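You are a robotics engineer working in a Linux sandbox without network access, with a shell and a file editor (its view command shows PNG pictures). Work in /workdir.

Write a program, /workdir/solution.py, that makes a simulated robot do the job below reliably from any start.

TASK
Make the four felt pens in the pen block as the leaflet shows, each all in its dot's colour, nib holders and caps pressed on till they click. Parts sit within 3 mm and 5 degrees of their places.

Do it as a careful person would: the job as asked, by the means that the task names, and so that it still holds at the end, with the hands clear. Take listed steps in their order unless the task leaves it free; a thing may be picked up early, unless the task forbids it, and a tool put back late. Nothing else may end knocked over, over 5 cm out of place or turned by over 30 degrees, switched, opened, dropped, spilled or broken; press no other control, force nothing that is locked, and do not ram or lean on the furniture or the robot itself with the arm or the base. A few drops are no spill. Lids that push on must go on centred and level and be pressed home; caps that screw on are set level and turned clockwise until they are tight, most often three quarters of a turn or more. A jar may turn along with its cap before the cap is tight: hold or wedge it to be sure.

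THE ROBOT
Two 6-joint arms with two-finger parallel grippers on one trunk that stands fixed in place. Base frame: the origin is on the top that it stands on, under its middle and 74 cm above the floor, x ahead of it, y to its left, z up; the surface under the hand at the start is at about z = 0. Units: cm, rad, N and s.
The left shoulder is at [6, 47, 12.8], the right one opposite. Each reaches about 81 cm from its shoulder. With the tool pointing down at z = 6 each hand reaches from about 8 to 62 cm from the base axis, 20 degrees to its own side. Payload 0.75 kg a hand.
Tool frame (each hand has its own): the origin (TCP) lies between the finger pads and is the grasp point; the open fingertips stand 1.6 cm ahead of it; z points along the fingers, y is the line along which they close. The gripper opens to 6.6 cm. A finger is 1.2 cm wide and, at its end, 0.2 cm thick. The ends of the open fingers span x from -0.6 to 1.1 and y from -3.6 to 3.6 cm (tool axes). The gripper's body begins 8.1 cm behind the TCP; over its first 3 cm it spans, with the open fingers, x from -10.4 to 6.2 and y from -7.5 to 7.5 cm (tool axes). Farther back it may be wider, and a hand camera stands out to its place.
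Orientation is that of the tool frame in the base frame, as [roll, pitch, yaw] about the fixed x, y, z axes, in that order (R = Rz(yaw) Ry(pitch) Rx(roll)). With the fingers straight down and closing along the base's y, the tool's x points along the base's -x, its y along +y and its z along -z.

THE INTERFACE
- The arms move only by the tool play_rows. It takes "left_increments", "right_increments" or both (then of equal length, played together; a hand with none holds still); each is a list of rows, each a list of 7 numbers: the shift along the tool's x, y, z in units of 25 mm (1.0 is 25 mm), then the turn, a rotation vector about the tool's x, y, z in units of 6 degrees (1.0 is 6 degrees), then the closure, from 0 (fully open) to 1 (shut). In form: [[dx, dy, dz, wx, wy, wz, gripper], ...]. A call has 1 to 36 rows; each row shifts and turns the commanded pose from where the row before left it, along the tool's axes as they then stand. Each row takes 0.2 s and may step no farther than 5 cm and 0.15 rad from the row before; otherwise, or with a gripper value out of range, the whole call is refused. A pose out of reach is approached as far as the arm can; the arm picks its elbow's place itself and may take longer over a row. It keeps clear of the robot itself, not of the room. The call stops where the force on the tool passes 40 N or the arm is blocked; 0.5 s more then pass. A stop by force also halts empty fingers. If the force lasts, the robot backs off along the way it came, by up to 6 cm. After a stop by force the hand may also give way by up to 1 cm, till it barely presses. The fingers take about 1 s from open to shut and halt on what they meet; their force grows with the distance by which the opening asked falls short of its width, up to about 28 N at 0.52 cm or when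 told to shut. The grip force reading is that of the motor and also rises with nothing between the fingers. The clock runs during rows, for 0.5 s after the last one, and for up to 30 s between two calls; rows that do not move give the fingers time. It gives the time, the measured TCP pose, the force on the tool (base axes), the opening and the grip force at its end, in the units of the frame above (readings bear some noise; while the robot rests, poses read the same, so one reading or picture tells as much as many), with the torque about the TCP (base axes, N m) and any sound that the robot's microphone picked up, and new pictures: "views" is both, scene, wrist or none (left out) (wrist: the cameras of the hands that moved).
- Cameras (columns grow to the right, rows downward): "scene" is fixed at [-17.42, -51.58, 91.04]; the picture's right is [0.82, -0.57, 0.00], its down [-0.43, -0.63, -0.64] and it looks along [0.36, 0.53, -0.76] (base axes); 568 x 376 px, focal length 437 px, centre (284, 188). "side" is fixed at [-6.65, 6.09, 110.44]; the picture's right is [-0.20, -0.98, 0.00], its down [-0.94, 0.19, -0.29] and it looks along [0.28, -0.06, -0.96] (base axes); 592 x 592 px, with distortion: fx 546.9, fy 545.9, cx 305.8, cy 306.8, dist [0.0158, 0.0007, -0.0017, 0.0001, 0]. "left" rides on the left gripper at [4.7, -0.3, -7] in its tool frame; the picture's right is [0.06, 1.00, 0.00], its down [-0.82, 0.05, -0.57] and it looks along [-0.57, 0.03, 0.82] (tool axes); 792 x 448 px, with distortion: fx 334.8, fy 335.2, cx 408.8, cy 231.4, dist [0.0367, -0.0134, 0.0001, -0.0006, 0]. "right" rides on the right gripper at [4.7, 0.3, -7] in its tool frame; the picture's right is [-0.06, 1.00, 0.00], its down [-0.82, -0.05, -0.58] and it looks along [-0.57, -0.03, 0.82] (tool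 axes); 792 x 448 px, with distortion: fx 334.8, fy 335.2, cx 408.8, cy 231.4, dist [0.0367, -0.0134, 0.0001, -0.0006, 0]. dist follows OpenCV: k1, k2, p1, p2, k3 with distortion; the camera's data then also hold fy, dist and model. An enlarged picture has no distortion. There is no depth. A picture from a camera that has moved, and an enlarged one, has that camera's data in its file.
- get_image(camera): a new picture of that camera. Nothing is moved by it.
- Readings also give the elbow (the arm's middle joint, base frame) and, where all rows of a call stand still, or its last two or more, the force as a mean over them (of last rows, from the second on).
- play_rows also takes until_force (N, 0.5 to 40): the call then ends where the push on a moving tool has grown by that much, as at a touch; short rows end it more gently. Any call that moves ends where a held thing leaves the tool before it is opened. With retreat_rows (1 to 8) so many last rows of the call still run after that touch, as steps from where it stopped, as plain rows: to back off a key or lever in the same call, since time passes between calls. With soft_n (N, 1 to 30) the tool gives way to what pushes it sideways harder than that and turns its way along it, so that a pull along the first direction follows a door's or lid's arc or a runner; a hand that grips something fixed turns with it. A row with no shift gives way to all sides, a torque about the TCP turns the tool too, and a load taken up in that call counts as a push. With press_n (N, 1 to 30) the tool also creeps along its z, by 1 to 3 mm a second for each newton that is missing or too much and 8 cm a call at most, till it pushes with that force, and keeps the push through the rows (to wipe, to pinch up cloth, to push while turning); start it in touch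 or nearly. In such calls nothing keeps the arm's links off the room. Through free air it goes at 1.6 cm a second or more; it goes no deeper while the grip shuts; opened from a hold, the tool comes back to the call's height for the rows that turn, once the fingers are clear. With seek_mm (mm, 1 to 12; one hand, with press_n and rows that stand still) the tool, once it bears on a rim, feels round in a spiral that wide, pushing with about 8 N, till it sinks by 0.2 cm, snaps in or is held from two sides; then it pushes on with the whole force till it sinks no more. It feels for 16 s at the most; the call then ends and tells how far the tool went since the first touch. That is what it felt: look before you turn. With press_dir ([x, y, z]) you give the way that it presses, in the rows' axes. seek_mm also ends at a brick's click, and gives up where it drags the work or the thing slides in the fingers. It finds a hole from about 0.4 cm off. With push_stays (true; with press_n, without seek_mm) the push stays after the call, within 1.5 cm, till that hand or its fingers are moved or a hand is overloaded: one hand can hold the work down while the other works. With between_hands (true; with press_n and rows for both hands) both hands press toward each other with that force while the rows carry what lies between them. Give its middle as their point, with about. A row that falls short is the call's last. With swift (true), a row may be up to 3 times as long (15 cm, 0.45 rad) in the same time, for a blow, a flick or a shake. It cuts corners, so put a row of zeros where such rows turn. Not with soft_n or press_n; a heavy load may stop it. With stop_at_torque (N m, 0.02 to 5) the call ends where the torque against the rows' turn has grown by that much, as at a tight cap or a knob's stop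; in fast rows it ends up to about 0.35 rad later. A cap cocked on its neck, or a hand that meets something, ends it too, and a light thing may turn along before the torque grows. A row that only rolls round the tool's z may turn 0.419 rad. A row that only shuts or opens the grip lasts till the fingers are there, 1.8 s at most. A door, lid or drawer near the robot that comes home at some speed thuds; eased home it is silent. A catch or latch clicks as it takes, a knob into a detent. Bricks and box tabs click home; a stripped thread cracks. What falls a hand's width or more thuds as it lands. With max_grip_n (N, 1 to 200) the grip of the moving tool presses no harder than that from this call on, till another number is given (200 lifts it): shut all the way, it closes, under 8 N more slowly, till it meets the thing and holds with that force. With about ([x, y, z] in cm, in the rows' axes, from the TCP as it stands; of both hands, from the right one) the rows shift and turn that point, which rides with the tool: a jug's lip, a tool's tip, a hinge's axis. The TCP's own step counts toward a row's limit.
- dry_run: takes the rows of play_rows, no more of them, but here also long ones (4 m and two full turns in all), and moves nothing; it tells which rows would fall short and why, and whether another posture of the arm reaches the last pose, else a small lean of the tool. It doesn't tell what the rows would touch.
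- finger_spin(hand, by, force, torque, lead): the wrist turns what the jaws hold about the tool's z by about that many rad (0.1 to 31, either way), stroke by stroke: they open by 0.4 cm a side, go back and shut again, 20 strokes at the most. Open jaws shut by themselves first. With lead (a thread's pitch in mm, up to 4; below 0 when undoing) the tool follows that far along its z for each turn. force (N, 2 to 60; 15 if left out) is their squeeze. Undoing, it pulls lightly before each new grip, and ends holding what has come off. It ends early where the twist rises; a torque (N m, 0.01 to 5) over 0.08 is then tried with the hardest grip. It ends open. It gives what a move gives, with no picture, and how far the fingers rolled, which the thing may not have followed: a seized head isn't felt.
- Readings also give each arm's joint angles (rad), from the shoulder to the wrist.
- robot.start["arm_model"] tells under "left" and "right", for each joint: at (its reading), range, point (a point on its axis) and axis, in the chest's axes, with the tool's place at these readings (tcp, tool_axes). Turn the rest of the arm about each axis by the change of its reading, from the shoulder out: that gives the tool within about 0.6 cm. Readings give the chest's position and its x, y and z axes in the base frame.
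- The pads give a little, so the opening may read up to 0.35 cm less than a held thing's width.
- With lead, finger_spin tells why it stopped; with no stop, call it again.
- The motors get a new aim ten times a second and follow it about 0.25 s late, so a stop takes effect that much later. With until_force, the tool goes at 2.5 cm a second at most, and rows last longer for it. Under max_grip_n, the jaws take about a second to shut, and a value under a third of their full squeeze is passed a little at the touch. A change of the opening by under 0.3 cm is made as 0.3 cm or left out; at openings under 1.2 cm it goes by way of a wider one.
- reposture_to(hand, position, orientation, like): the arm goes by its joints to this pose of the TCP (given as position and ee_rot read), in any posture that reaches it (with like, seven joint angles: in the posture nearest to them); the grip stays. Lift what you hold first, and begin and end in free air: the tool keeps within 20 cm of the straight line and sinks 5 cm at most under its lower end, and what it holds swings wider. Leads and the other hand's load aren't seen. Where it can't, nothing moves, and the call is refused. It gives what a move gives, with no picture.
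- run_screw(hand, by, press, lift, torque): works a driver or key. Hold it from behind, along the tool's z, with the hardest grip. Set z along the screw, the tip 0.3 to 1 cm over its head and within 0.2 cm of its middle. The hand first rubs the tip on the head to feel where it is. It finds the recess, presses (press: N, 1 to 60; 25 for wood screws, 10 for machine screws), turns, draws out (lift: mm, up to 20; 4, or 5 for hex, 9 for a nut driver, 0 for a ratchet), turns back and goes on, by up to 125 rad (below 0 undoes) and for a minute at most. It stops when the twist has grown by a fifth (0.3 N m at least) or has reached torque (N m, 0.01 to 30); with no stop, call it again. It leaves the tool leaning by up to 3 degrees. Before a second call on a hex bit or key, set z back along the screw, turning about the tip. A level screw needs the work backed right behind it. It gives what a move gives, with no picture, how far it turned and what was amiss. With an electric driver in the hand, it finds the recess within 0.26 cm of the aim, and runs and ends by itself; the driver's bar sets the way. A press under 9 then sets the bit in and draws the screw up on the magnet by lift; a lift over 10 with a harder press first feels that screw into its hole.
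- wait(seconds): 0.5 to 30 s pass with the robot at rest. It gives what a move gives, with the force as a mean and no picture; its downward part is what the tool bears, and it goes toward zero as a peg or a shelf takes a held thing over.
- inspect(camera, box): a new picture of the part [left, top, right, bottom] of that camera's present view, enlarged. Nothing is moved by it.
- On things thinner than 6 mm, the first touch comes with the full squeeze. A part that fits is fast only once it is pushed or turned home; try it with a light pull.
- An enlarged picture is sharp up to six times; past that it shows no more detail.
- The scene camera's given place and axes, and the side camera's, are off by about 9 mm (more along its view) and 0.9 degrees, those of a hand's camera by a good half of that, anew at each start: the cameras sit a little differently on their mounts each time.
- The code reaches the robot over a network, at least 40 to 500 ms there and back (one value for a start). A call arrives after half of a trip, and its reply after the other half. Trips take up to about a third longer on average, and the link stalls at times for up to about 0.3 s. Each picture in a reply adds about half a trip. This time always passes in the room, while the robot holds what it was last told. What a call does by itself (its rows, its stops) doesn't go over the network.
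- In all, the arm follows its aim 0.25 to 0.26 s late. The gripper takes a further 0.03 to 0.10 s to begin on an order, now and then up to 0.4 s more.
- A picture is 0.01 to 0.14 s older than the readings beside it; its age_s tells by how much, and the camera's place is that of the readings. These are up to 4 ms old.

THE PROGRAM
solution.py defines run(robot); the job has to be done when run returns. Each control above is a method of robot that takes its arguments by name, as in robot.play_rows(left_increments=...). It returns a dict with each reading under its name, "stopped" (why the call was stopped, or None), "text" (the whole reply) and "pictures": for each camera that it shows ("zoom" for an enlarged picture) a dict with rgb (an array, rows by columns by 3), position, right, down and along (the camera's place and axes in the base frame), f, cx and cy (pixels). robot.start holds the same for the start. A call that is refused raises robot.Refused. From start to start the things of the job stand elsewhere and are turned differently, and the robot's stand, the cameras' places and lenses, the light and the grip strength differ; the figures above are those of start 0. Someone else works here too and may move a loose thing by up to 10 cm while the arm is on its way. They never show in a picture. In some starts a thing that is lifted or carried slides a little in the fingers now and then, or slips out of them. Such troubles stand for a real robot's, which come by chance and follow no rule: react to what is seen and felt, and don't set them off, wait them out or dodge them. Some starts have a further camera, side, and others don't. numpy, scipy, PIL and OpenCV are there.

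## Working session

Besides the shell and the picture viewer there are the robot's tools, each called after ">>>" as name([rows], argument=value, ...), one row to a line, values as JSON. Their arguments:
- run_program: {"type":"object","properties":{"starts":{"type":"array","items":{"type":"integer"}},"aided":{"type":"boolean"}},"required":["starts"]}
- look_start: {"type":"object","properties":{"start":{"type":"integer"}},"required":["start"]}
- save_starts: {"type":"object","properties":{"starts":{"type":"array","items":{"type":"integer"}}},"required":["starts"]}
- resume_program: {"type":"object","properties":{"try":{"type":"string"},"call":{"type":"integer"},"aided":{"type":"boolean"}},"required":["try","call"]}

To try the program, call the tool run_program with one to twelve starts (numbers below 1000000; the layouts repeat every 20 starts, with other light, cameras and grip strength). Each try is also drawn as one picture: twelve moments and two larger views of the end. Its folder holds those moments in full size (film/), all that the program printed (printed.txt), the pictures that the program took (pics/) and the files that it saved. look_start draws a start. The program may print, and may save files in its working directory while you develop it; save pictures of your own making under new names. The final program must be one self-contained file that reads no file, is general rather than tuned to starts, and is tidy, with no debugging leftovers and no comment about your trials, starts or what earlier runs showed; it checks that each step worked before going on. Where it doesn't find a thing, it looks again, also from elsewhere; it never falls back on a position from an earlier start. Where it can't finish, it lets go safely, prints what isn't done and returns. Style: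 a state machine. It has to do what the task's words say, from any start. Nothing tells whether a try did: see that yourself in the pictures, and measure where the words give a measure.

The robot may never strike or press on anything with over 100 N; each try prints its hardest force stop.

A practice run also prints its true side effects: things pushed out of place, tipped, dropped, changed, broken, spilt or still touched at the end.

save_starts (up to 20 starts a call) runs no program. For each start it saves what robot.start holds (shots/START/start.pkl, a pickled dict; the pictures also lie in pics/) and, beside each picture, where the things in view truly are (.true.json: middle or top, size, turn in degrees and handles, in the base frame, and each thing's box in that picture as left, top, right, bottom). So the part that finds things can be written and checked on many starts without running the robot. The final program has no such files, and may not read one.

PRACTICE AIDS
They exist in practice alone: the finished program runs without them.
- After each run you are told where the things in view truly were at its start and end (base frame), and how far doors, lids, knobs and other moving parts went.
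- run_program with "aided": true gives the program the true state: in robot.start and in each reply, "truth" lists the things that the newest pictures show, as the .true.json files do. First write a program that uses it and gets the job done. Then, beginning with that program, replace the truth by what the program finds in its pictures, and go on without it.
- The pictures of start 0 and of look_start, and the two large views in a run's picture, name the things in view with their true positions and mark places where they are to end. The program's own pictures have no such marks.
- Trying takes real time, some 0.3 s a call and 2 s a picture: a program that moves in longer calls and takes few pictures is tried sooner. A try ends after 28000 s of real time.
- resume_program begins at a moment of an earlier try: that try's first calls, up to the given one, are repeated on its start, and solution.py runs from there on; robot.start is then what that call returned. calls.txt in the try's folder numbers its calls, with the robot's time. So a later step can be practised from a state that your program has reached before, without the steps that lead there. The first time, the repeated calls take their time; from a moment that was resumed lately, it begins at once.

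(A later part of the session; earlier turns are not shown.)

```bash
cd /workdir; cat src/a_head.py src/b_arm.py
```

```text
"""Assemble four felt pens in the pen block with two arms and their hand cameras.

Both arms first calibrate themselves on the block's dots and holes and survey the table.
A state machine then takes the parts in the leaflet's order (barrels, ink cores, nib
holders, caps). Every part is measured before it is gripped, again in the fingers, and
once more where it was put. Lengths are in cm and angles in rad; poses are 4 x 4 matrices.
"""
import itertools
import re
from collections import Counter

import cv2
import numpy as np
from scipy.optimize import least_squares
from scipy.spatial.transform import Rotation

UP = np.array([0.0, 0.0, 1.0])
COLOURS = ("red", "yellow", "green", "blue")
KINDS = ("barrel", "core", "holder", "cap")

BLOCK_TOP = 4.0
HOLE_PITCH = 4.8
HOLE_RADIUS = 1.05
DOT_RADIUS = 0.75
DOT_OFFSET = 2.5
BOARD_TOP = 0.8
RACK_TOP = 3.2
PEG_TOP = 2.0
LEAFLET_LEAN = 0.35


class Setback(Exception):
    """A step did not work out; the state machine takes stock and tries again."""


# ---------------------------------------------------------------- geometry

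def unit(v):
    return v / np.maximum(np.linalg.norm(v, axis=-1, keepdims=True), 1e-12)


def length(v):
    return np.linalg.norm(v, axis=-1)


def turn(axis, angle):
    """Rotation matrices about a coordinate axis."""
    angle = np.asarray(angle, float)
    matrix = np.zeros(angle.shape + (3, 3))
    i, j = (axis + 1) % 3, (axis + 2) % 3
    matrix[..., axis, axis] = 1
    matrix[..., i, i] = matrix[..., j, j] = np.cos(angle)
    matrix[..., j, i] = np.sin(angle)
    matrix[..., i, j] = -np.sin(angle)
    return matrix


def from_rotvec(v):
    return Rotation.from_rotvec(v).as_matrix()


def to_rotvec(matrix):
    return Rotation.from_matrix(matrix).as_rotvec()


def frame(rotation=np.eye(3), origin=np.zeros(3)):
    origin = np.asarray(origin, float)
    pose = np.zeros(np.broadcast_shapes(rotation.shape[:-2], origin.shape[:-1]) + (4, 4))
    pose[..., :3, :3], pose[..., :3, 3], pose[..., 3, 3] = rotation, origin, 1
    return pose


def inverse(pose):
    back = np.swapaxes(pose[..., :3, :3], -1, -2)
    return frame(back, -(back @ pose[..., :3, 3:])[..., 0])


def apply(pose, points):
    """Carry points (3 or n x 3) through one pose or a stack of them."""
    points = np.asarray(points, float)
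    origin = pose[..., :3, 3] if points.ndim == 1 else pose[..., None, :3, 3]
    return points @ np.swapaxes(pose[..., :3, :3], -1, -2) + origin


def shifted(pose, shift):
    return frame(pose[..., :3, :3], pose[..., :3, 3] + shift)


def twist(start, end):
    """Shift and rotation vector, in base axes, that lead from one pose to another."""
    rotation = end[..., :3, :3] @ np.swapaxes(start[..., :3, :3], -1, -2)
    return np.concatenate([end[..., :3, 3] - start[..., :3, 3], to_rotvec(rotation)], -1)


def grid(*values):
    """All combinations of the given values, as one flat array for each."""
    return [axis.ravel() for axis in np.meshgrid(*values, indexing="ij")]


def circle(count):
    """Evenly spread level unit vectors."""
    return turn(2, np.arange(count) * 2 * np.pi / count)[..., 0]


def hand_rotation(heading, lean, roll):
    """Fingers down, then leaning toward a heading; without roll the camera is underneath."""
    return turn(2, heading) @ turn(1, np.pi - lean) @ turn(2, roll)


# ---------------------------------------------------------------- arms

UPPER_ARM = np.array([5.955, 0.0, 30.0])
FOREARM = 30.0
HAND = 19.98
FLANGE = np.array([[0.0, 0, 1], [0, 1, 0], [-1, 0, 0]])
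FULL_OPENING = 6.59
TIP = 1.6
GRIP_DEPTH = 1.0
JOINT_LOW = np.array([-1.5, -1.5, 0.56, -2.4, 0.25, -2.97])
JOINT_HIGH = np.array([1.32, 1.15, 2.7, 2.4, 2.1, 2.97])
ELBOW_SWING = 12.5
JOINT_STIFFNESS = np.array([150.0, 310, 500, 60, 150, 10])
FOLDED = np.array([-0.4, 1.5])
PARKED = np.array([0.0, -0.55, 1.7, 0.0, 1.9, 0.0])


def links(q):
    """Elbow, wrist and tool pose relative to the shoulder."""
    waist = turn(2, q[..., 0])
    elbow = waist @ turn(1, q[..., 1]) @ UPPER_ARM
    fore = waist @ turn(1, q[..., 1] + q[..., 2] - np.pi / 2)
    wrist = elbow + FOREARM * fore[..., 0]
    tool = fore @ turn(0, q[..., 3]) @ turn(1, q[..., 4]) @ turn(0, q[..., 5]) @ FLANGE
    return elbow, wrist, frame(tool, wrist + HAND * tool[..., 2])


def joints_for(pose):
    """Joint angles for a tool pose relative to the shoulder; out of reach the elbow is straight."""
    wrist = pose[..., :3, 3] - HAND * pose[..., :3, 2]
    span, upper = length(wrist), length(UPPER_ARM)
    lift = np.arccos(np.clip((upper**2 + span**2 - FOREARM**2) / (2 * upper * span), -1, 1))
    bend = np.arccos(np.clip((span**2 - upper**2 - FOREARM**2) / (2 * upper * FOREARM), -1, 1))
    waist = np.arctan2(wrist[..., 1], wrist[..., 0])
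    slope = np.arccos(wrist[..., 2] / span) - lift
    crank = np.arctan2(UPPER_ARM[0], UPPER_ARM[2])
    fore = turn(2, waist) @ turn(1, slope + bend - np.pi / 2)
    m = np.swapaxes(fore, -1, -2) @ pose[..., :3, :3] @ FLANGE.T
    return np.stack([waist, slope - crank, bend + crank,
                     np.arctan2(m[..., 1, 0], -m[..., 2, 0]),
                     np.arccos(np.clip(m[..., 0, 0], -1, 1)),
                     np.arctan2(m[..., 0, 1], m[..., 0, 2])], -1)


def jacobian(q):
    """Tool twist for each joint's turn, one row for each joint."""
    return twist(links(q)[2], links(q + 1e-5 * np.eye(6))[2]) / 1e-5


def give(q):
    """How far each joint yields for each newton with which the fingertips push down."""
    _, _, tools = links(q + 1e-5 * np.eye(7, 6, -1))
    heights = apply(tools, [0, 0, GRIP_DEPTH])[:, 2]
    return (heights[0] - heights[1:]) / 1e-3 / JOINT_STIFFNESS


def gravity_load(q):
    """Rough torque of the arm's own weight on each joint, N m."""
    elbow, wrist, tool = links(q[..., None, :] + 1e-4 * np.eye(7, 6, -1))
    hand = apply(tool, [-1.0, 0.0, -11.5])
    energy = 0.0981 * (0.9 * elbow[..., 2] + 0.6 * wrist[..., 2] + 0.95 * hand[..., 2])
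    return (energy[..., :1] - energy[..., 1:]) / 1e-4


class Lag:
    """Learns how far each joint stays behind its command: sag, and a band of friction."""

    SAG = np.array([0, 1.8, 2.2, 0, 2, 0]) * 1e-3
    BAND = np.array([2.0, 3.3, 4.0, 2.3, 4.5, 2.3]) * 1e-3
    BAND_PER_LOAD = np.array([0, 1.35, 0.9, 8, 2, 0]) * 1e-3
    SCATTER = np.array([1.6, 2.2, 2.5, 8, 3, 8]) * 1e-3

    def __init__(self):
        self.state = np.zeros((6, 2))
        self.doubt = np.tile(np.diag([5e-3, 1.2e-3]) ** 2, (6, 1, 1))
        self.sense = np.zeros(6)

    def predict(self, q):
        load = gravity_load(q)
        band = self.BAND + self.BAND_PER_LOAD * np.abs(load) + self.state[:, 1]
        return self.SAG * load + self.state[:, 0] - self.sense * np.maximum(band, 0)

    def learn(self, q, lag, travel):
        """Kalman step for the joints that were asked to move by the given amounts."""
        self.doubt[:, 0, 0] += (4e-3 * travel.sum() + 4e-4) ** 2
        self.doubt[:, 1, 1] += (1e-3 * travel.sum()) ** 2
        surprise = lag - self.predict(q)
        for j in np.flatnonzero(travel):
            seen = np.array([1, -self.sense[j]])
            gain = self.doubt[j] @ seen / (seen @ self.doubt[j] @ seen + self.SCATTER[j] ** 2)
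            self.state[j] += gain * surprise[j]
            self.doubt[j] -= np.outer(gain, seen @ self.doubt[j])


class Arm:
    """One arm: its calibration, its latest readings and its moves."""

    def __init__(self, robot, name):
        self.robot, self.name = robot, name
        side = 1 if name == "right" else -1
        self.mirror = np.array([side, 1, 1, side, 1, side])
        start = robot.start
        self.base = frame(origin=np.add(start["chest position"],
                                        start["arm_model"][name]["point"][1]))
        self.lag = Lag()
        self.closure = self.force = 0.0
        self.clicks = 0
        self.fingertips = None
        self.read(start)
        self.aim = self.reading
        self.lens = {k: start["pictures"][name][k] for k in ("f", "cx", "cy")}
        self.size = start["pictures"][name]["rgb"].shape[1::-1]
        self.given_mount = inverse(self.reading) @ camera_pose(start["pictures"][name])
        self.calibrate(np.zeros(len(CALIBRATION_DOUBT)))

    def calibrate(self, values):
        self.calibration = values
        self.offset, self.flex = values[:6], np.array([0, values[6], values[7], 0, 0, 0])
        self.mount = self.given_mount @ frame(from_rotvec(values[11:14]), values[8:11])

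    def true_joints(self, q):
        return q + self.offset + self.flex * gravity_load(q)

    def pose(self, q=None):
        """True tool pose at the given joint readings, or at the present ones."""
        return self.base @ links(self.true_joints(self.q if q is None else q))[2]

    def solve(self, pose):
        """Joint readings at which the tool truly has this pose."""
        q = joints_for(inverse(self.base) @ pose) - self.offset
        return q - self.flex * gravity_load(q)

    def room(self, q):
        """Distance to the nearest limit of the working range; negative outside it."""
        q = q * self.mirror
        swing = ELBOW_SWING / UPPER_ARM[2] + np.sin(q[..., 0]) * np.sin(q[..., 1])
        return np.minimum(np.minimum(q - JOINT_LOW, JOINT_HIGH - q).min(-1), swing)

    def read(self, reply):
        """Take over a reply; the pose reading sharpens the coarse joint readings."""
        name = self.name
        self.reading = frame(Rotation.from_euler("xyz", reply[name + "_ee_rot"]).as_matrix(),
                             reply[name + "_position"])
        q = np.delete(reply[name + "_joint angles"], 2) * self.mirror
        weight = 1 / np.repeat([0.012, 8e-4], 3)
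        rows = np.vstack([(jacobian(q) * weight).T, np.eye(6) / 6e-4])
        misfit = np.r_[twist(self.base @ links(q)[2], self.reading) * weight, np.zeros(6)]
        self.q = q + np.linalg.lstsq(rows, misfit, rcond=None)[0]
        self.opening = reply[name + "_gripper_width"]
        self.load = reply[name + "_wrist_force"][2]
        self.listen(reply)

    def listen(self, reply):
        self.clicks += bool(re.search(r"heard.*(snap|click)", reply.get("text", "")))

    def send(self, aims):
        """Play commanded poses as rows."""
        rows, poses = [], []
        last = self.aim
        for aim in aims:
            step = twist(last, aim)
            count = int(max(length(step[:3]) / 4.8, length(step[3:]) / 0.145)) + 1
            step /= count
            for _ in range(count):
                back = last[:3, :3].T
                row = np.r_[back @ step[:3] / 2.5, np.degrees(back @ step[3:]) / 6, self.closure]
                last = frame(from_rotvec(step[3:]) @ last[:3, :3], last[:3, 3] + step[:3])
                rows.append(row.tolist())
                poses.append(last)
        for first in range(0, len(rows), 36):
            reply = self.robot.play_rows(**{self.name + "_increments": rows[first:first + 36]})
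            self.read(reply)
            self.aim = poses[first:first + 36][-1]
            if reply["stopped"] or "out of reach" in reply["text"]:
                self.aim, self.force = self.reading, 0.0
                self.lag.doubt[:, 0, 0] += 1e-2**2
                raise Setback(f"the {self.name} arm stopped: {reply['stopped'] or 'out of reach'}")

    def follow(self, path, force=None):
        """Run through joint readings, one a row, leading each joint by its lag.

        With a force (N, downward) the command also leads by as much as the joints will yield.
        """
        q, travel, aims = self.q, np.zeros(6), []
        self.lag.sense = np.zeros(6)
        for goal, push in zip(path, np.linspace(self.force, force or 0, len(path) + 1)[1:]):
            moving = np.abs(goal - q) > 8e-4
            self.lag.sense = np.where(moving, np.sign(goal - q), self.lag.sense)
            travel += np.abs(goal - q) * moving
            q = np.where(moving, goal, q)
            aims.append(goal - self.lag.predict(goal) + push * give(goal))
        self.force = force or 0
        self.send(self.base @ links(np.array(aims + aims[-1:]))[2])
        if force is None:
            self.lag.learn(self.q, self.q - aims[-1], travel)

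    def sweep(self, corners, speed=3.2):
        """Move along straight lines in joint space, easing in and out."""
        path = polyline([self.q] + list(corners), 0.01)
        steps = twist(links(path[:-1])[2], links(path[1:])[2])
        effort = np.max([length(steps[:, :3]) / speed, length(steps[:, 3:]) / 0.135,
                         np.abs(np.diff(path, axis=0)).max(1) / 0.2], 0)
        done = np.r_[0, np.cumsum(effort)]
        marks = eased(done[-1]) * done[-1]
        self.follow(np.stack([np.interp(marks, done, column) for column in path.T], 1))

    def glide(self, goal, speed=1.0, force=None):
        """Move the tool along a straight line to a true pose."""
        start = self.pose()
        step = twist(start, goal)
        share = eased(max(length(step[:3]) / speed, length(step[3:]) / 0.08))[:, None]
        poses = frame(from_rotvec(share * step[3:]) @ start[:3, :3],
                      start[:3, 3] + share * step[:3])
        path = self.solve(poses)
        if self.room(path).min() < min(self.room(self.q), 0) - 0.06:
            raise Setback(f"the {self.name} arm cannot follow that line")
        self.follow(path, force)

    def settle(self, goal, point, tolerance):
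        """Glide to a pose and correct until a point of the tool is there, within a box."""
        for _ in range(6):
            self.glide(goal)
            if length((apply(goal, point) - apply(self.pose(), point)) / tolerance) < 1:
                break

    def grip(self, opening):
        self.closure = float(np.clip(1 - opening / FULL_OPENING, 0, 1))
        self.send([self.aim])

    def anchor(self):
        """Restate the present pose, so that the robot and this program agree on the command."""
        angles = Rotation.from_matrix(self.aim[:3, :3]).as_euler("xyz")
        try:
            self.read(self.robot.reposture_to(hand=self.name, position=self.aim[:3, 3].tolist(),
                                              orientation=angles.tolist()))
            self.lag.state[:, 0] = 0
        except self.robot.Refused:
            pass

    def pixels(self, poses, points):
        """Where the hand camera would see points from tool poses, and at what depth."""
        local = apply(inverse(poses @ self.mount), points)
        depth = np.maximum(local[..., 2:], 1.0)
        return self.lens["f"] * local[..., :2] / depth + (self.lens["cx"], self.lens["cy"]), depth

    def look(self, points=None, margin=1.5):
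        """A picture from the hand camera, enlarged on the given points if there are any."""
        width, height = self.size
        box = np.array([0, 0, width, height])
        if points is not None:
            pixels, depth = self.pixels(self.pose(), points)
            spare = self.lens["f"] * margin / depth
            low, high = (pixels - spare).min(0), (pixels + spare).max(0)
            half = np.clip(((high - low) / self.size).max(), 0.25, 1) * box[2:] / 2
            middle = np.clip((low + high) / 2, half, self.size - half)
            box = np.r_[middle - half, middle + half]
        reply = self.robot.inspect(camera=self.name, box=[int(round(v)) for v in box])
        self.listen(reply)
        return View(self, reply["pictures"]["zoom"])


def polyline(corners, spacing):
    pieces = [np.linspace(a, b, int(np.abs(b - a).max() / spacing) + 1, endpoint=False)
              for a, b in zip(corners, corners[1:])]
    return np.vstack(pieces + [corners[-1]])


def eased(steps):
    """Shares of a way, one a row, for a move that takes so many rows at full speed."""
    count = int(steps + 1.9)
    rows = np.arange(count)
    pace = np.minimum(1, np.minimum((rows + 1) / 2, (count - rows) / 2.5))
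    return np.cumsum(pace) / pace.sum()
```

```bash
cd /workdir; cat src/c_view.py
```

```text
# ---------------------------------------------------------------- pictures

def camera_pose(picture):
    axes = np.array([picture["right"], picture["down"], picture["along"]]).T
    return frame(from_rotvec(to_rotvec(axes)), picture["position"])


def chroma(rgb):
    """Log ratios red / green and green / blue, which shading leaves nearly unchanged."""
    logs = np.log(rgb + 8.0)
    return logs[..., 0] - logs[..., 1], logs[..., 1] - logs[..., 2]


def tint(rgb, colour):
    """How strongly pixels show a pen colour; above 1 they count as that colour."""
    a, b = chroma(rgb)
    if colour == "red":
        return (a - 0.5 * np.maximum(b, 0)) / 0.35
    if colour == "yellow":
        return (b - 1.2 * np.abs(a - 0.05)) / 0.5
    if colour == "green":
        return np.minimum(-a, 2 * b) / 0.33
    return (-b - 0.3 * np.maximum(a, 0)) / 0.4


def woody(rgb):
    a, b = chroma(rgb)
    return (a > -0.03) & (a < 0.5) & (b > 0.06) & (b < 0.75) & (rgb[..., 0] > 60)


def sample(image, pixels):
    """Interpolated values of an image; zero outside it."""
    flat = pixels.reshape(-1, 2).astype(np.float32)
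    padded = np.pad(flat, ((0, 256 - len(flat) % 256), (0, 0))).reshape(-1, 256, 2)
    values = cv2.remap(image, padded, None, cv2.INTER_LINEAR)
    return values.reshape(padded.size // 2, -1)[:len(flat)].reshape(pixels.shape[:-1]
                                                                    + image.shape[2:])


def blobs(mask, least):
    """Middle, pixel count and box of each connected patch of a mask."""
    _, _, stats, middles = cv2.connectedComponentsWithStats(mask.astype(np.uint8))
    return [(middle, row[4], row[:4]) for middle, row in zip(middles[1:], stats[1:])
            if row[4] >= least]


def finger_slice(z, opening):
    """Corners of the cross-section of the finger on the +y side."""
    back = TIP - z
    low, high = -0.55 - 0.365 * min(back, 6.9), 0.55 + 0.23 * min(back, 5.3) + 0.9 * (back > 6)
    inner, outer = opening / 2 + 0.085 * back, opening / 2 + min(0.15 + 0.44 * back, 2.7)
    return np.array([[x, y, z] for x in (low, high) for y in (inner, outer)])


class View:
    """An undistorted picture from a hand camera, with the arm's state when it was taken."""

    def __init__(self, arm, picture):
        self.arm, self.q, self.opening = arm, arm.q, arm.opening
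        self.rgb = cv2.GaussianBlur(picture["rgb"].astype(np.float32), (0, 0), 0.7)
        self.f = picture["f"]
        self.centre = np.array([picture["cx"], picture["cy"]]) - 0.5
        self.masks = {}
        self.update()
        self.clear = np.zeros(self.rgb.shape[:2], np.uint8)
        self.clear[2:-2, 2:-2] = 1
        finger = np.vstack([finger_slice(z, self.opening) for z in (TIP, -3.7, -5.3)])
        for side in (1, -1):
            corners = self.project(apply(self.tool, finger * [1, side, 1]))
            cv2.fillConvexPoly(self.clear, cv2.convexHull(np.int32(corners)), 0)

    def update(self):
        """Place the picture by the arm's present calibration."""
        self.tool = self.arm.pose(self.q)
        self.pose = self.tool @ self.arm.mount
        self.eye = self.pose[:3, 3]

    def project(self, points, pose=None):
        pose = self.pose if pose is None else pose
        local = (points - pose[:3, 3]) @ pose[:3, :3]
        return self.centre + self.f * local[..., :2] / np.maximum(local[..., 2:], 0.3)

    def ray(self, pixels):
        slopes = (np.asarray(pixels) - self.centre) / self.f
        return slopes @ self.pose[:3, :2].T + self.pose[:3, 2]

    def ground(self, pixels, height):
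        """Where the rays through pixels meet a level plane."""
        rays = self.ray(pixels)
        return self.eye + rays * (height - self.eye[2]) / np.minimum(rays[..., 2:], -1e-3)

    def scale(self, point):
        """Pixels per cm near a point."""
        return self.f / max((point - self.eye) @ self.pose[:3, 2], 1.0)

    def shows(self, points):
        return sample(self.clear, self.project(points)) > 0

    def covers(self, points):
        """Whether points are in the picture, be it in front of the fingers or behind them."""
        pixels = self.project(points)
        return ((pixels > 4) & (pixels < np.array(self.clear.shape[::-1]) - 4)).all(-1)

    def mask(self, colour):
        if colour not in self.masks:
            level = np.clip(tint(self.rgb, colour) * 1.5 - 1, 0, 1) * (self.rgb.max(2) > 22)
            self.masks[colour] = level.astype(np.float32)
        return self.masks[colour]

    def gradients(self, blur):
        """Products of the picture's gradients (xx, 2xy, yy), after a blur in pixels."""
        image = cv2.GaussianBlur(np.sqrt(self.rgb + 4), (0, 0), max(blur, 0.3))
        x, y = cv2.Sobel(image, -1, 1, 0) / 8, cv2.Sobel(image, -1, 0, 1) / 8
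        return np.dstack([(x * x).sum(2), 2 * (x * y).sum(2), (y * y).sum(2)]) * (blur**2 + 1.2)

    def edges(self, pixels, normals, reach, colour=None, sheen=0.0):
        """Offset along each normal to the likeliest edge, and how trustworthy it is.

        With a colour, only edges that have it on the inner side alone are taken; it may begin
        only some pixels (sheen) inside, as glossy parts mirror their surroundings at the rim.
        """
        step = max(0.5, reach / 16)
        along = np.arange(-int(reach / step) - 8, int(reach / step) + 9) * step
        spots = pixels[:, None] + along[:, None] * normals[:, None]
        profile = sample(self.rgb, spots)
        slope = length(profile[:, 10:-6] - profile[:, 6:-10])
        merit = slope / (slope + 40)
        if colour:
            shade = sample(self.mask(colour), spots)
            deep = sample(self.mask(colour), spots[:, 8:-8] - sheen * normals[:, None])
            merit *= np.max([shade[:, 2:-14], shade[:, 5:-11], deep], 0) * (1 - shade[:, 14:-2])
        clear = sample(self.clear, spots)
        merit *= (clear[:, :-16] > 0) & (clear[:, 16:] > 0)
        along = along[8:-8]
        rows = np.arange(len(pixels))[:, None]
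        best = np.argmax(merit * np.exp(-0.5 * (along / reach) ** 2), 1)[:, None]
        near = np.clip(best + np.arange(-3, 4), 0, len(along) - 1)
        peak = slope[rows, near]
        peak = np.maximum(peak - 0.7 * peak.max(1, keepdims=True), 0) + 1e-9
        return (peak * along[near]).sum(1) / peak.sum(1), merit[rows, best][:, 0]


class Chart:
    """A map of the table from several views: 1 where a test holds, -1 where not, 0 unseen."""

    CELL = 0.25
    X, Y = np.arange(-5, 90, CELL), np.arange(-105, 75, CELL)

    def __init__(self, views, height, test, any_view):
        points = np.stack(np.meshgrid(self.X, self.Y, height), -1)[:, :, 0]
        votes, count = np.zeros((2,) + points.shape[:2], np.float32)
        for view in views:
            shown = view.shows(points) & (length(points - view.eye) < 75)
            vote = shown * sample(np.float32(test(view)), view.project(points))
            votes = np.maximum(votes, vote) if any_view else votes + vote
            count += shown
        share = votes if any_view else votes / np.maximum(count, 1)
        self.values = cv2.GaussianBlur((2 * share - 1) * (count > 0), (0, 0), 1.0)

    def at(self, points):
        return sample(self.values, (points[..., :2] - [self.X[0], self.Y[0]]) / self.CELL)

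    def place(self, inside, outside, guess, spans, step):
        """Level pose near (x, y, yaw) that puts some marks where the test holds, others not."""
        for steps in (np.array([step, step, step / 16]), np.array([step, step, step / 16]) / 4):
            x, y, yaw = grid(*[middle + np.arange(-span, span + 1e-6, pace)
                               for middle, span, pace in zip(guess, spans, steps)])
            poses = frame(turn(2, yaw), np.c_[x, y, 0 * x])
            scores = self.at(apply(poses, inside)).mean(1) - self.at(apply(poses, outside)).mean(1)
            best = np.argmax(scores)
            guess, spans = (x[best], y[best], yaw[best]), steps
        return np.array(guess), scores[best] / 2


# ---------------------------------------------------------------- calibration

# Joint offsets, flex of shoulder and elbow, shift and turn of the camera on its mount.
CALIBRATION_DOUBT = np.r_[[0.04] * 6, [1e-3] * 2, [0.5] * 3, [0.012] * 3]
ROW = HOLE_PITCH * np.array([1.5, 0.5, -0.5, -1.5])
BLOCK_MARKS = np.array([[x, y, 0] for x in (-DOT_OFFSET, 0) for y in ROW])


def block_pose(values):
    return frame(turn(2, values[3]), values[:3])


def find_block(view, guess, spans):
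    """The block's place as one view shows it: wood, with four holes and four dots in it."""
    def bright_wood(view):
        wood = woody(view.rgb)
        return wood & (view.rgb[..., 0] > 0.6 * np.percentile(view.rgb[..., 0] * wood, 97))

    x, y = grid([-DOT_OFFSET, 0, 1.5], [-9.2, -HOLE_PITCH, 0, HOLE_PITCH, 9.2])
    others = np.vstack([BLOCK_MARKS, [[-1, -12, 0], [-1, 12, 0]]])
    chart = Chart([view], BLOCK_TOP, bright_wood, True)
    (x, y, yaw), score = chart.place(np.c_[x, y, 0 * x], others, guess, spans, 0.5)
    return np.array([x, y, BLOCK_TOP, yaw]) if score > 0.6 else None


def read_dots(views, block):
    """The colours of the dots, from left to right."""
    dots = apply(block_pose(block), BLOCK_MARKS[:4])
    match = {colour: sum(view.shows(dots) * tint(sample(view.rgb, view.project(dots)), colour)
                         for view in views) for colour in COLOURS}
    return max(itertools.permutations(COLOURS),
               key=lambda order: sum(match[colour][i] for i, colour in enumerate(order)))


def trace_marks(view, block):
    """Exact pixels of the block's dots and holes, from their outlines: indices and pixels."""
    found = {}
    for index, middle in enumerate(apply(block, BLOCK_MARKS)):
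        ring = view.project(middle + (DOT_RADIUS if index < 4 else HOLE_RADIUS) * circle(48))
        normals = unit(np.roll(ring, 1, 0) - np.roll(ring, -1, 0)) @ [[0, 1], [-1, 0]]
        design = np.c_[normals, np.ones(len(ring))]
        shift = np.zeros(3)
        for reach in (0.7, 0.45, 0.25, 0.12):
            pixels = ring + (design @ shift)[:, None] * normals
            offsets, merit = view.edges(pixels, normals, reach * view.scale(middle))
            weight = (merit > 0.25) * 1.0
            shift += robust_solve(design, offsets, weight, np.diag([0.1, 0.1, 1]),
                                  2 * reach)[0]
        if np.mean(weight * (np.abs(offsets) < 0.8)) > 0.75:
            found[index] = view.project(middle) + shift[:2]
    return list(found), np.array(list(found.values()))


def robust_solve(design, misfit, weight, prior, spread, pull=0.0):
    """Linear fit that discounts outliers, under a prior; also gives its information matrix."""
    step = np.zeros(design.shape[1])
    for loose in (4, 2, 1, 1):
        trust = weight / (1 + ((misfit - design @ step) / (loose * spread)) ** 2)
        information = design.T @ (design * trust[:, None]) + prior
        step = np.linalg.solve(information, design.T @ (trust * misfit) + pull)
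    return step, information


def fingertip_corners(opening):
    return np.array([[0.55, side * (opening / 2 + 0.05), TIP] for side in (-1, 1)])


def find_fingertips(views):
    """Slopes of the rays to the near corners of both fingertips, which all views share."""
    view = views[0]
    grey = np.median([view.rgb.mean(2) for view in views], 0)
    dark = grey < (np.median(grey[view.clear == 0]) + np.median(grey[view.clear > 0])) / 2
    dark = cv2.morphologyEx(np.uint8(dark), cv2.MORPH_OPEN, np.ones((3, 3)))
    pixels = np.argwhere(dark)[:, ::-1]
    corners = []
    for side, corner in zip((-1, 1), fingertip_corners(view.opening)):
        near = pixels[length(pixels - view.project(apply(view.tool, corner))) < 55]
        corners.append(near[np.argmax(near @ [-0.7 * side, -1])] + [-0.5 * side, -0.5])
    return (np.array(corners) - view.centre) / view.f


def adjust(sightings, block):
    """Fit the arms' calibration and the block's place to sightings: (view, indices, pixels)."""
    arms = list({view.arm.name: view.arm for view, _, _ in sightings}.values())

    def seen(view, indices, q, values):
        marks = apply(block_pose(values), BLOCK_MARKS[indices])
        return view.project(marks, view.arm.pose(q) @ view.arm.mount).ravel()

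    whiteners = []
    for view, indices, _ in sightings:
        wobble = np.array([seen(view, indices, view.q + 6e-4 * nudge, block)
                           - seen(view, indices, view.q, block) for nudge in np.eye(6)])
        covariance = wobble.T @ wobble + 0.2**2 * np.eye(2 * len(indices))
        whiteners.append(np.linalg.inv(np.linalg.cholesky(covariance)))

    def misfit(values):
        terms = [[(values[2] - BLOCK_TOP) / 0.5]]
        for arm, own in zip(arms, np.split(values[4:], len(arms))):
            arm.calibrate(own)
            corners = apply(inverse(arm.mount), fingertip_corners(FULL_OPENING))
            terms += [own / CALIBRATION_DOUBT,
                      (corners[:, :2] / corners[:, 2:] - arm.fingertips).ravel() / 5e-3]
        for (view, indices, pixels), whitener in zip(sightings, whiteners):
            terms.append(whitener @ (seen(view, indices, view.q, values) - np.ravel(pixels)))
        return np.concatenate(terms)

    start = np.concatenate([block] + [arm.calibration for arm in arms])
    scale = np.concatenate([[1, 1, 1, 0.05]] + [CALIBRATION_DOUBT] * len(arms))
    values = least_squares(misfit, start, x_scale=scale).x
    values = least_squares(misfit, values, x_scale=scale, loss="soft_l1", f_scale=2,
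                           max_nfev=10).x
    misfit(values)
    return values[:4]




def calibrate_on_block(views, block):
    """Trace the block in as many views as possible and adjust. Gives its place and the count."""
    sightings = []
    for view in views:
        view.update()
        place = find_block(view, block[[0, 1, 3]], (5, 5, 0.2))
        if place is not None:
            sightings.append((view, *trace_marks(view, block_pose(place))))
    sightings = [sighting for sighting in sightings if len(sighting[1]) > 4]
    return adjust(sightings, block) if sightings else block, len(sightings)
```

```bash
cd /workdir; cat src/d_parts.py
```

```text
# ---------------------------------------------------------------- parts

# Each part as stacked frusta from its lower end: bottom, top, both radii, coloured or white.
SHAPES = {
    "barrel": np.array([[0, 8.1, 1, 1, 1], [8.1, 8.9, 0.826, 0.826, 1]]),
    "core": np.array([[0, 9.72, 0.6, 0.6, 1], [9.72, 9.8, 0.6, 0.52, 1]]),
    "holder": np.array([[0, 1.58, 1, 1, 1], [1.58, 2.47, 0.822, 0.822, 1],
                        [2.47, 3.58, 0.822, 0.423, 1], [3.58, 3.95, 0.292, 0.292, 1],
                        [3.95, 4.48, 0.292, 0.08, 1]]),
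    "cap": np.array([[0, 3.78, 1.05, 1.05, 1], [3.78, 4.02, 0.95, 0.95, 0]])}
BORE = (8.9, 0.70)


class Part:
    """A pen part; its pose has the origin at the lower end and z along the axis."""

    def __init__(self, kind, colour, pose):
        self.kind, self.colour, self.pose = kind, colour, pose
        self.shape = SHAPES[kind]
        self.height, self.radius = self.shape[-1, 1], self.shape[0, 2]
        self.key, self.long = (kind, colour), kind in ("barrel", "core")

    def __str__(self):
        return f"{self.colour} {self.kind}"

    def copy(self, pose=None):
        return Part(self.kind, self.colour, self.pose if pose is None else pose)

    def flipped(self):
        """The part end for end, with its coloured length in the same place."""
        coloured = self.shape[self.shape[:, 4] > 0, 1].max()
        return self.copy(self.pose @ frame(turn(0, np.pi), coloured * UP))

    def at(self, height):
        return self.pose[:3, 3] + height * self.axis

    @property
    def axis(self):
        return self.pose[:3, 2]

    @property
    def middle(self):
        return self.at(self.height / 2)

    @property
    def ends(self):
        return np.array([self.at(0), self.at(self.height)])

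    @property
    def standing(self):
        return abs(self.axis[2]) > 0.85

    def distance(self, points):
        return Rod(self.at(0), self.axis, self.height, self.radius).distance(points)

    def spheres(self):
        """The part as spheres in its own frame."""
        heights = np.linspace(0.4, self.height - 0.4, int(self.height / 0.7))
        return np.array([[0, 0, height, self.radius] for height in heights])

    def hits(self, eye, points):
        """Where rays from the eye meet the part (1 is at the points), and if it is coloured there."""
        start = apply(inverse(self.pose), eye)
        rays = ((points - eye) @ self.pose[:3, :3])[:, None]
        bottom, top, below, above, coloured = self.shape.T
        taper = (above - below) / (top - bottom)
        rise = np.where(np.abs(rays[..., 2]) < 1e-9, 1e-9, rays[..., 2])
        entry, leave = (bottom - start[2]) / rise, (top - start[2]) / rise
        radius, growth = below + taper * (start[2] - bottom), taper * rise
        a = (rays[..., :2] ** 2).sum(-1) - growth**2
        b = rays[..., :2] @ start[:2] - radius * growth
        nearest = np.clip(-b / a, np.minimum(entry, leave), np.maximum(entry, leave))
        t = np.array([entry, leave, nearest])
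        inside = (a * t**2 + 2 * b * t + start[:2] @ start[:2] < radius**2) & (t > 0)
        depth = np.where(inside, t, np.inf).min(0)
        return depth.min(1), np.isfinite(depth.min(1)) & (coloured[depth.argmin(1)] > 0)

    def lines(self, eye, spacing):
        """Points on all rings and side lines, and directions across them as seen from the eye."""
        x, y, z = apply(inverse(self.pose), eye)
        points, tangents = [], []
        rings = {*map(tuple, self.shape[:, [0, 2]]), *map(tuple, self.shape[:, [1, 3]])}
        for height, radius in sorted(rings) + [BORE] * (self.kind == "barrel"):
            ring = circle(int(6.3 * radius / spacing) + 3)
            points.append(radius * ring + height * UP)
            tangents.append(np.cross(UP, ring))
        for bottom, top, below, above, _ in self.shape:
            cosine = (below + (above - below) * (z - bottom) / (top - bottom)) / np.hypot(x, y)
            for side in (1, -1) if abs(cosine) < 1 else ():
                ray = turn(2, np.arctan2(y, x) + side * np.arccos(cosine))[:, 0]
                a, b = below * ray + bottom * UP, above * ray + top * UP
                line = np.linspace(a, b, int((top - bottom) / spacing) + 2)[1:-1]
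                points.append(line)
                tangents.append(np.tile(b - a, (len(line), 1)))
        points = apply(self.pose, np.vstack(points))
        return points, unit(np.cross(np.vstack(tangents) @ self.pose[:3, :3].T, points - eye))

    def visible_lines(self, eye, others, spacing=0.15):
        """The lines that neither the part itself nor others hide."""
        points, normals = self.lines(eye, spacing)
        own = np.maximum(*(self.hits(eye, points + side * 0.008 * normals)[0] for side in (1, -1)))
        keep = own > 1 - 0.05 / length(points - eye)
        for other in others:
            keep &= other.hits(eye, points)[0] > 1 - 0.15 / length(points - eye)
        return points[keep], normals[keep]

    def outline(self, eye, others=(), spacing=0.15):
        """Points on the visible border of the coloured region, and their outward directions."""
        points, normals = self.lines(eye, spacing)
        before, behind = (self.hits(eye, points + side * 0.008 * normals)[1] for side in (1, -1))
        normals[before] *= -1
        points, normals = points[before != behind], normals[before != behind]
        for other in others:
            depth, coloured = other.hits(eye, points + 0.05 * normals)
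            keep = (depth > 1) & ~(coloured & (other.colour == self.colour))
            points, normals = points[keep], normals[keep]
        return points, normals


def trace(part, view, reach, others, floor):
    """Outline points of a part, their outward directions, the edge's offset in cm and its merit."""
    points, normals = part.outline(view.eye, others)
    keep = view.shows(points) & (points[:, 2] > floor)
    points, normals = points[keep], normals[keep]
    if len(points) < 8:
        return None
    pixels = view.project(points)
    outward = (view.project(points + 0.01 * normals) - pixels) / 0.01
    scale = view.scale(part.middle)
    offsets, merit = view.edges(pixels, unit(outward), max(reach * scale, 1.5), part.colour,
                                0.28 * scale)
    return points, normals, offsets / length(outward), merit


def agreement(part, views, others, floor):
    """Share of a part's outline that the views bear out; each view may be off by a small shift."""
    borne, total = 0.0, 1e-9
    for view in views:
        traced = trace(part, view, 0.5, others, floor)
        if traced:
            _, normals, offsets, merit = traced
            scale = view.scale(part.middle)
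            slack, sharp = 0.06 + 0.5 / scale, merit > 0.1
            shift, _ = robust_solve(normals, offsets, sharp / len(sharp), 0.04 * np.eye(3), slack)
            borne += scale**2 * np.sum(sharp & (np.abs(offsets - normals @ shift) < slack))
            total += scale**2 * len(sharp)
    return borne / total


def refine(part, views, doubt, others=(), reach=0.5, floor=-1.0, pivot=None):
    """Fit a part's pose to its outlines, and give their agreement.

    doubt holds the expected errors of its present pose: three shifts of the pivot (a height
    on the part) and two turns, in the part's own axes.
    """
    others = [other for other in others
              if other is not part and length(other.middle - part.middle) < 20]
    pivot = part.height / 2 if pivot is None else pivot
    turned = np.kron(np.eye(2), part.pose[:3, :3])
    prior = turned @ np.diag(1 / np.r_[doubt, 1e-3] ** 2) @ turned.T
    moved = np.zeros(6)
    for reach in np.geomspace(reach, 0.15, 4):
        design, misfit, weight = [], [], []
        for view in views:
            traced = trace(part, view, reach, others, floor)
            if traced:
                points, normals, offsets, merit = traced
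                design.append(np.c_[normals, np.cross(points - part.at(pivot), normals)])
                misfit.append(offsets)
                noise = 0.01 + 0.4 / view.scale(part.middle)
                weight.append(np.clip(merit * 4 - 0.3, 0, 1) * 0.06 / noise**2)
        if not design:
            return 0.0
        step, _ = robust_solve(np.vstack(design), np.hstack(misfit), np.hstack(weight), prior,
                               reach / 3, -prior @ moved)
        moved += step
        rotation = from_rotvec(step[3:]) @ part.pose[:3, :3]
        part.pose = frame(rotation, part.at(pivot) + step[:3] - pivot * rotation[:, 2])
    return agreement(part, views, others, floor)


def line_strength(view, gradients, points, normals, moves):
    """How clearly a view has edges along some lines, summed, for each of many small moves."""
    x, y = unit(view.project(points + 0.01 * normals) - view.project(points)).T
    products = sample(gradients, view.project(apply(moves, points)))
    across, along = (np.sqrt(np.maximum((products * np.stack(weights, 1)).sum(-1), 0))
                     for weights in ((x * x, x * y, y * y), (y * y, -x * y, x * x)))
    edge = np.maximum(across - along, 0)
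    return (edge / (edge + 0.3)).sum(-1)


def sharpen(part, views, doubt, pivot, others=(), floor=-1.0, held=False):
    """Fit a part to close views by all its lines, creases too, in an annealed random search.

    doubt is as for refine. A held part is given in the tool frame. Returns the mean strength
    of the lines, before and after.
    """
    random = np.random.default_rng(0)
    anchor = part.pose @ frame(origin=pivot * UP)
    doubt = np.array(doubt)

    def moves(values):
        return frame(turn(0, values[..., 3]) @ turn(1, values[..., 4]), values[..., :3])

    best = np.zeros((1, 5))
    for spread in (0.3, 0.15, 0.08, 0.04, 0.02, 0.01):
        sights, designs = [], []
        for view in views:
            start = (view.tool if held else frame()) @ anchor @ moves(best[0])
            points, normals = part.copy(start @ frame(origin=-pivot * UP)).visible_lines(view.eye, others)
            keep = (points[:, 2] > floor) & (view.covers(points) if held else view.shows(points))
            if keep.sum() > 8:
                sights.append((view, start, points[keep], normals[keep]))
                local, across = apply(inverse(start), points[keep]), normals[keep] @ start[:3, :3]
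                designs.append(np.c_[across, np.cross(local, across)[:, :2]])
        if not sights:
            return 0.0, 0.0
        design = np.vstack(designs)
        information = design.T @ design / len(design) / spread**2 + np.diag(1 / (1.5 * doubt) ** 2)
        noise = random.multivariate_normal(np.zeros(5), np.linalg.inv(information), 700)
        tries = np.vstack([np.zeros(5), best, best[random.integers(len(best), size=700)] + noise])
        strength = sum(line_strength(
            view, view.gradients(0.22 * spread * view.scale(start[:3, 3])), points, normals,
            start @ inverse(moves(best[0])) @ moves(tries) @ inverse(start))
            for view, start, points, normals in sights) / len(design)
        order = np.argsort(0.004 * ((tries / doubt) ** 2).sum(1) - strength)
        best = tries[order[:12]]
    part.pose = anchor @ moves(best.mean(0)) @ frame(origin=-pivot * UP)
    return strength[0], strength[order[0]]


def stances(kind, colour, floor, headings=24):
    """Ways in which a part may rest on a floor, with its middle over the origin."""
    part = Part(kind, colour, None)
    yield part.copy(frame(origin=UP * (BOARD_TOP if part.long else floor)))
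    dip = 0.19 if kind == "holder" else 0.0
    for heading in np.arange(headings) * 2 * np.pi / headings:
        rotation = turn(2, heading) @ turn(1, np.pi / 2 + dip)
        foot = -rotation[:, 2] * [1, 1, 0] * part.height / 2
        yield part.copy(frame(rotation, foot + (floor + part.radius + 1.5 * dip) * UP))


def contrast(view, part, shifts):
    """How well a part's outline divides its colour from the rest, for shifts in pixels."""
    points, normals = part.outline(view.eye, spacing=0.35)
    keep = points[:, 2] > sunk(part)
    inner, outer = (view.project(points[keep] + side * 0.16 * normals[keep]) + shifts[:, None]
                    for side in (-1, 1))
    mask, clear = view.mask(part.colour), sample(view.clear, outer)
    gain = ((sample(mask, inner) - sample(mask, outer)) * clear).sum(1)
    return gain / np.maximum(clear.sum(1), 0.75 * keep.sum())


def candidates(view, colour, kinds, known, floors):
    """The likeliest poses, standing and lying, for each new patch of a colour in a view.

    floors(view, pixel) gives the heights of the surfaces that a part seen there may rest on.
    """
    mask = np.uint8(view.mask(colour) * view.clear > 0.5)
    for part in known:
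        if part.colour == colour and view.shows(part.ends).any():
            rims = np.vstack([end + (part.radius + 0.3) * circle(8) @ part.pose[:3, :3].T
                              for end in part.ends])
            cv2.fillConvexPoly(mask, cv2.convexHull(np.int32(view.project(rims))), 0)
    for middle, area, box in blobs(mask, 40):
        spot = view.ground(middle, 2.0)
        scale = view.scale(spot)
        if area < 1.5 * scale**2 or length(spot - view.eye) > 65:
            continue
        shifts = np.stack(grid(*[np.arange(-half, half, 0.22 * scale) for half in box[2:] / 2]), 1)
        shifts = np.vstack([[0, 0], shifts[sample(mask, middle + shifts) > 0]])
        best = {}
        for part in itertools.chain(*[stances(kind, colour, floor)
                                      for kind in kinds for floor in floors(view, middle)]):
            height = part.middle[2]
            part.pose = shifted(part.pose, view.ground(middle, height) - part.middle)
            scores = contrast(view, part, shifts)
            if scores.max() > best.get((part.kind, part.standing), (0.4,))[0]:
                spot = view.ground(middle + shifts[scores.argmax()], height)
                part.pose = shifted(part.pose, spot - part.middle)
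                best[part.kind, part.standing] = scores.max(), part
        yield from (part for _, part in best.values())


def wrong_way_round(cap, views):
    """Whether a cap's white end is at the other end than its pose has it."""
    def whiteness(part):
        values = []
        for view in views:
            toward = view.eye - part.middle
            spot = part.at(3.95) + 0.7 * unit(toward - (toward @ part.axis) * part.axis)
            if view.shows(spot):
                pixel = view.project(spot)
                values.append(sample(view.rgb, pixel).min()
                              * (1 - sample(view.mask(cap.colour), pixel)))
        return np.mean(values or [0])

    if cap.standing:
        upright = cap if cap.axis[2] > 0 else cap.flipped()
        return (whiteness(upright) > 25) != (upright is cap)
    return whiteness(cap.flipped()) > whiteness(cap) + 10


def sunk(part):
    """Height below which a part is hidden, if it stands in the rack or the block."""
    return BLOCK_TOP + 0.2 if part.standing and part.long else 0.0


def confirm(part, views, others):
    """Fit a candidate to all views that show its place; gives it and how well it agrees."""
    views = [view for view in views
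             if view.shows(part.middle) and length(part.middle - view.eye) < 60]
    doubt = (0.5, 0.5, 0.5, 0.02, 0.02) if part.standing else (0.6, 0.5, 0.5, 0.25, 0.1)
    score = refine(part, views, doubt, others, 0.6, sunk(part))
    if part.kind == "cap" and wrong_way_round(part, views):
        part = part.flipped()
        score = refine(part, views, doubt, others)
    return part, score * (len(views) > 1)
```

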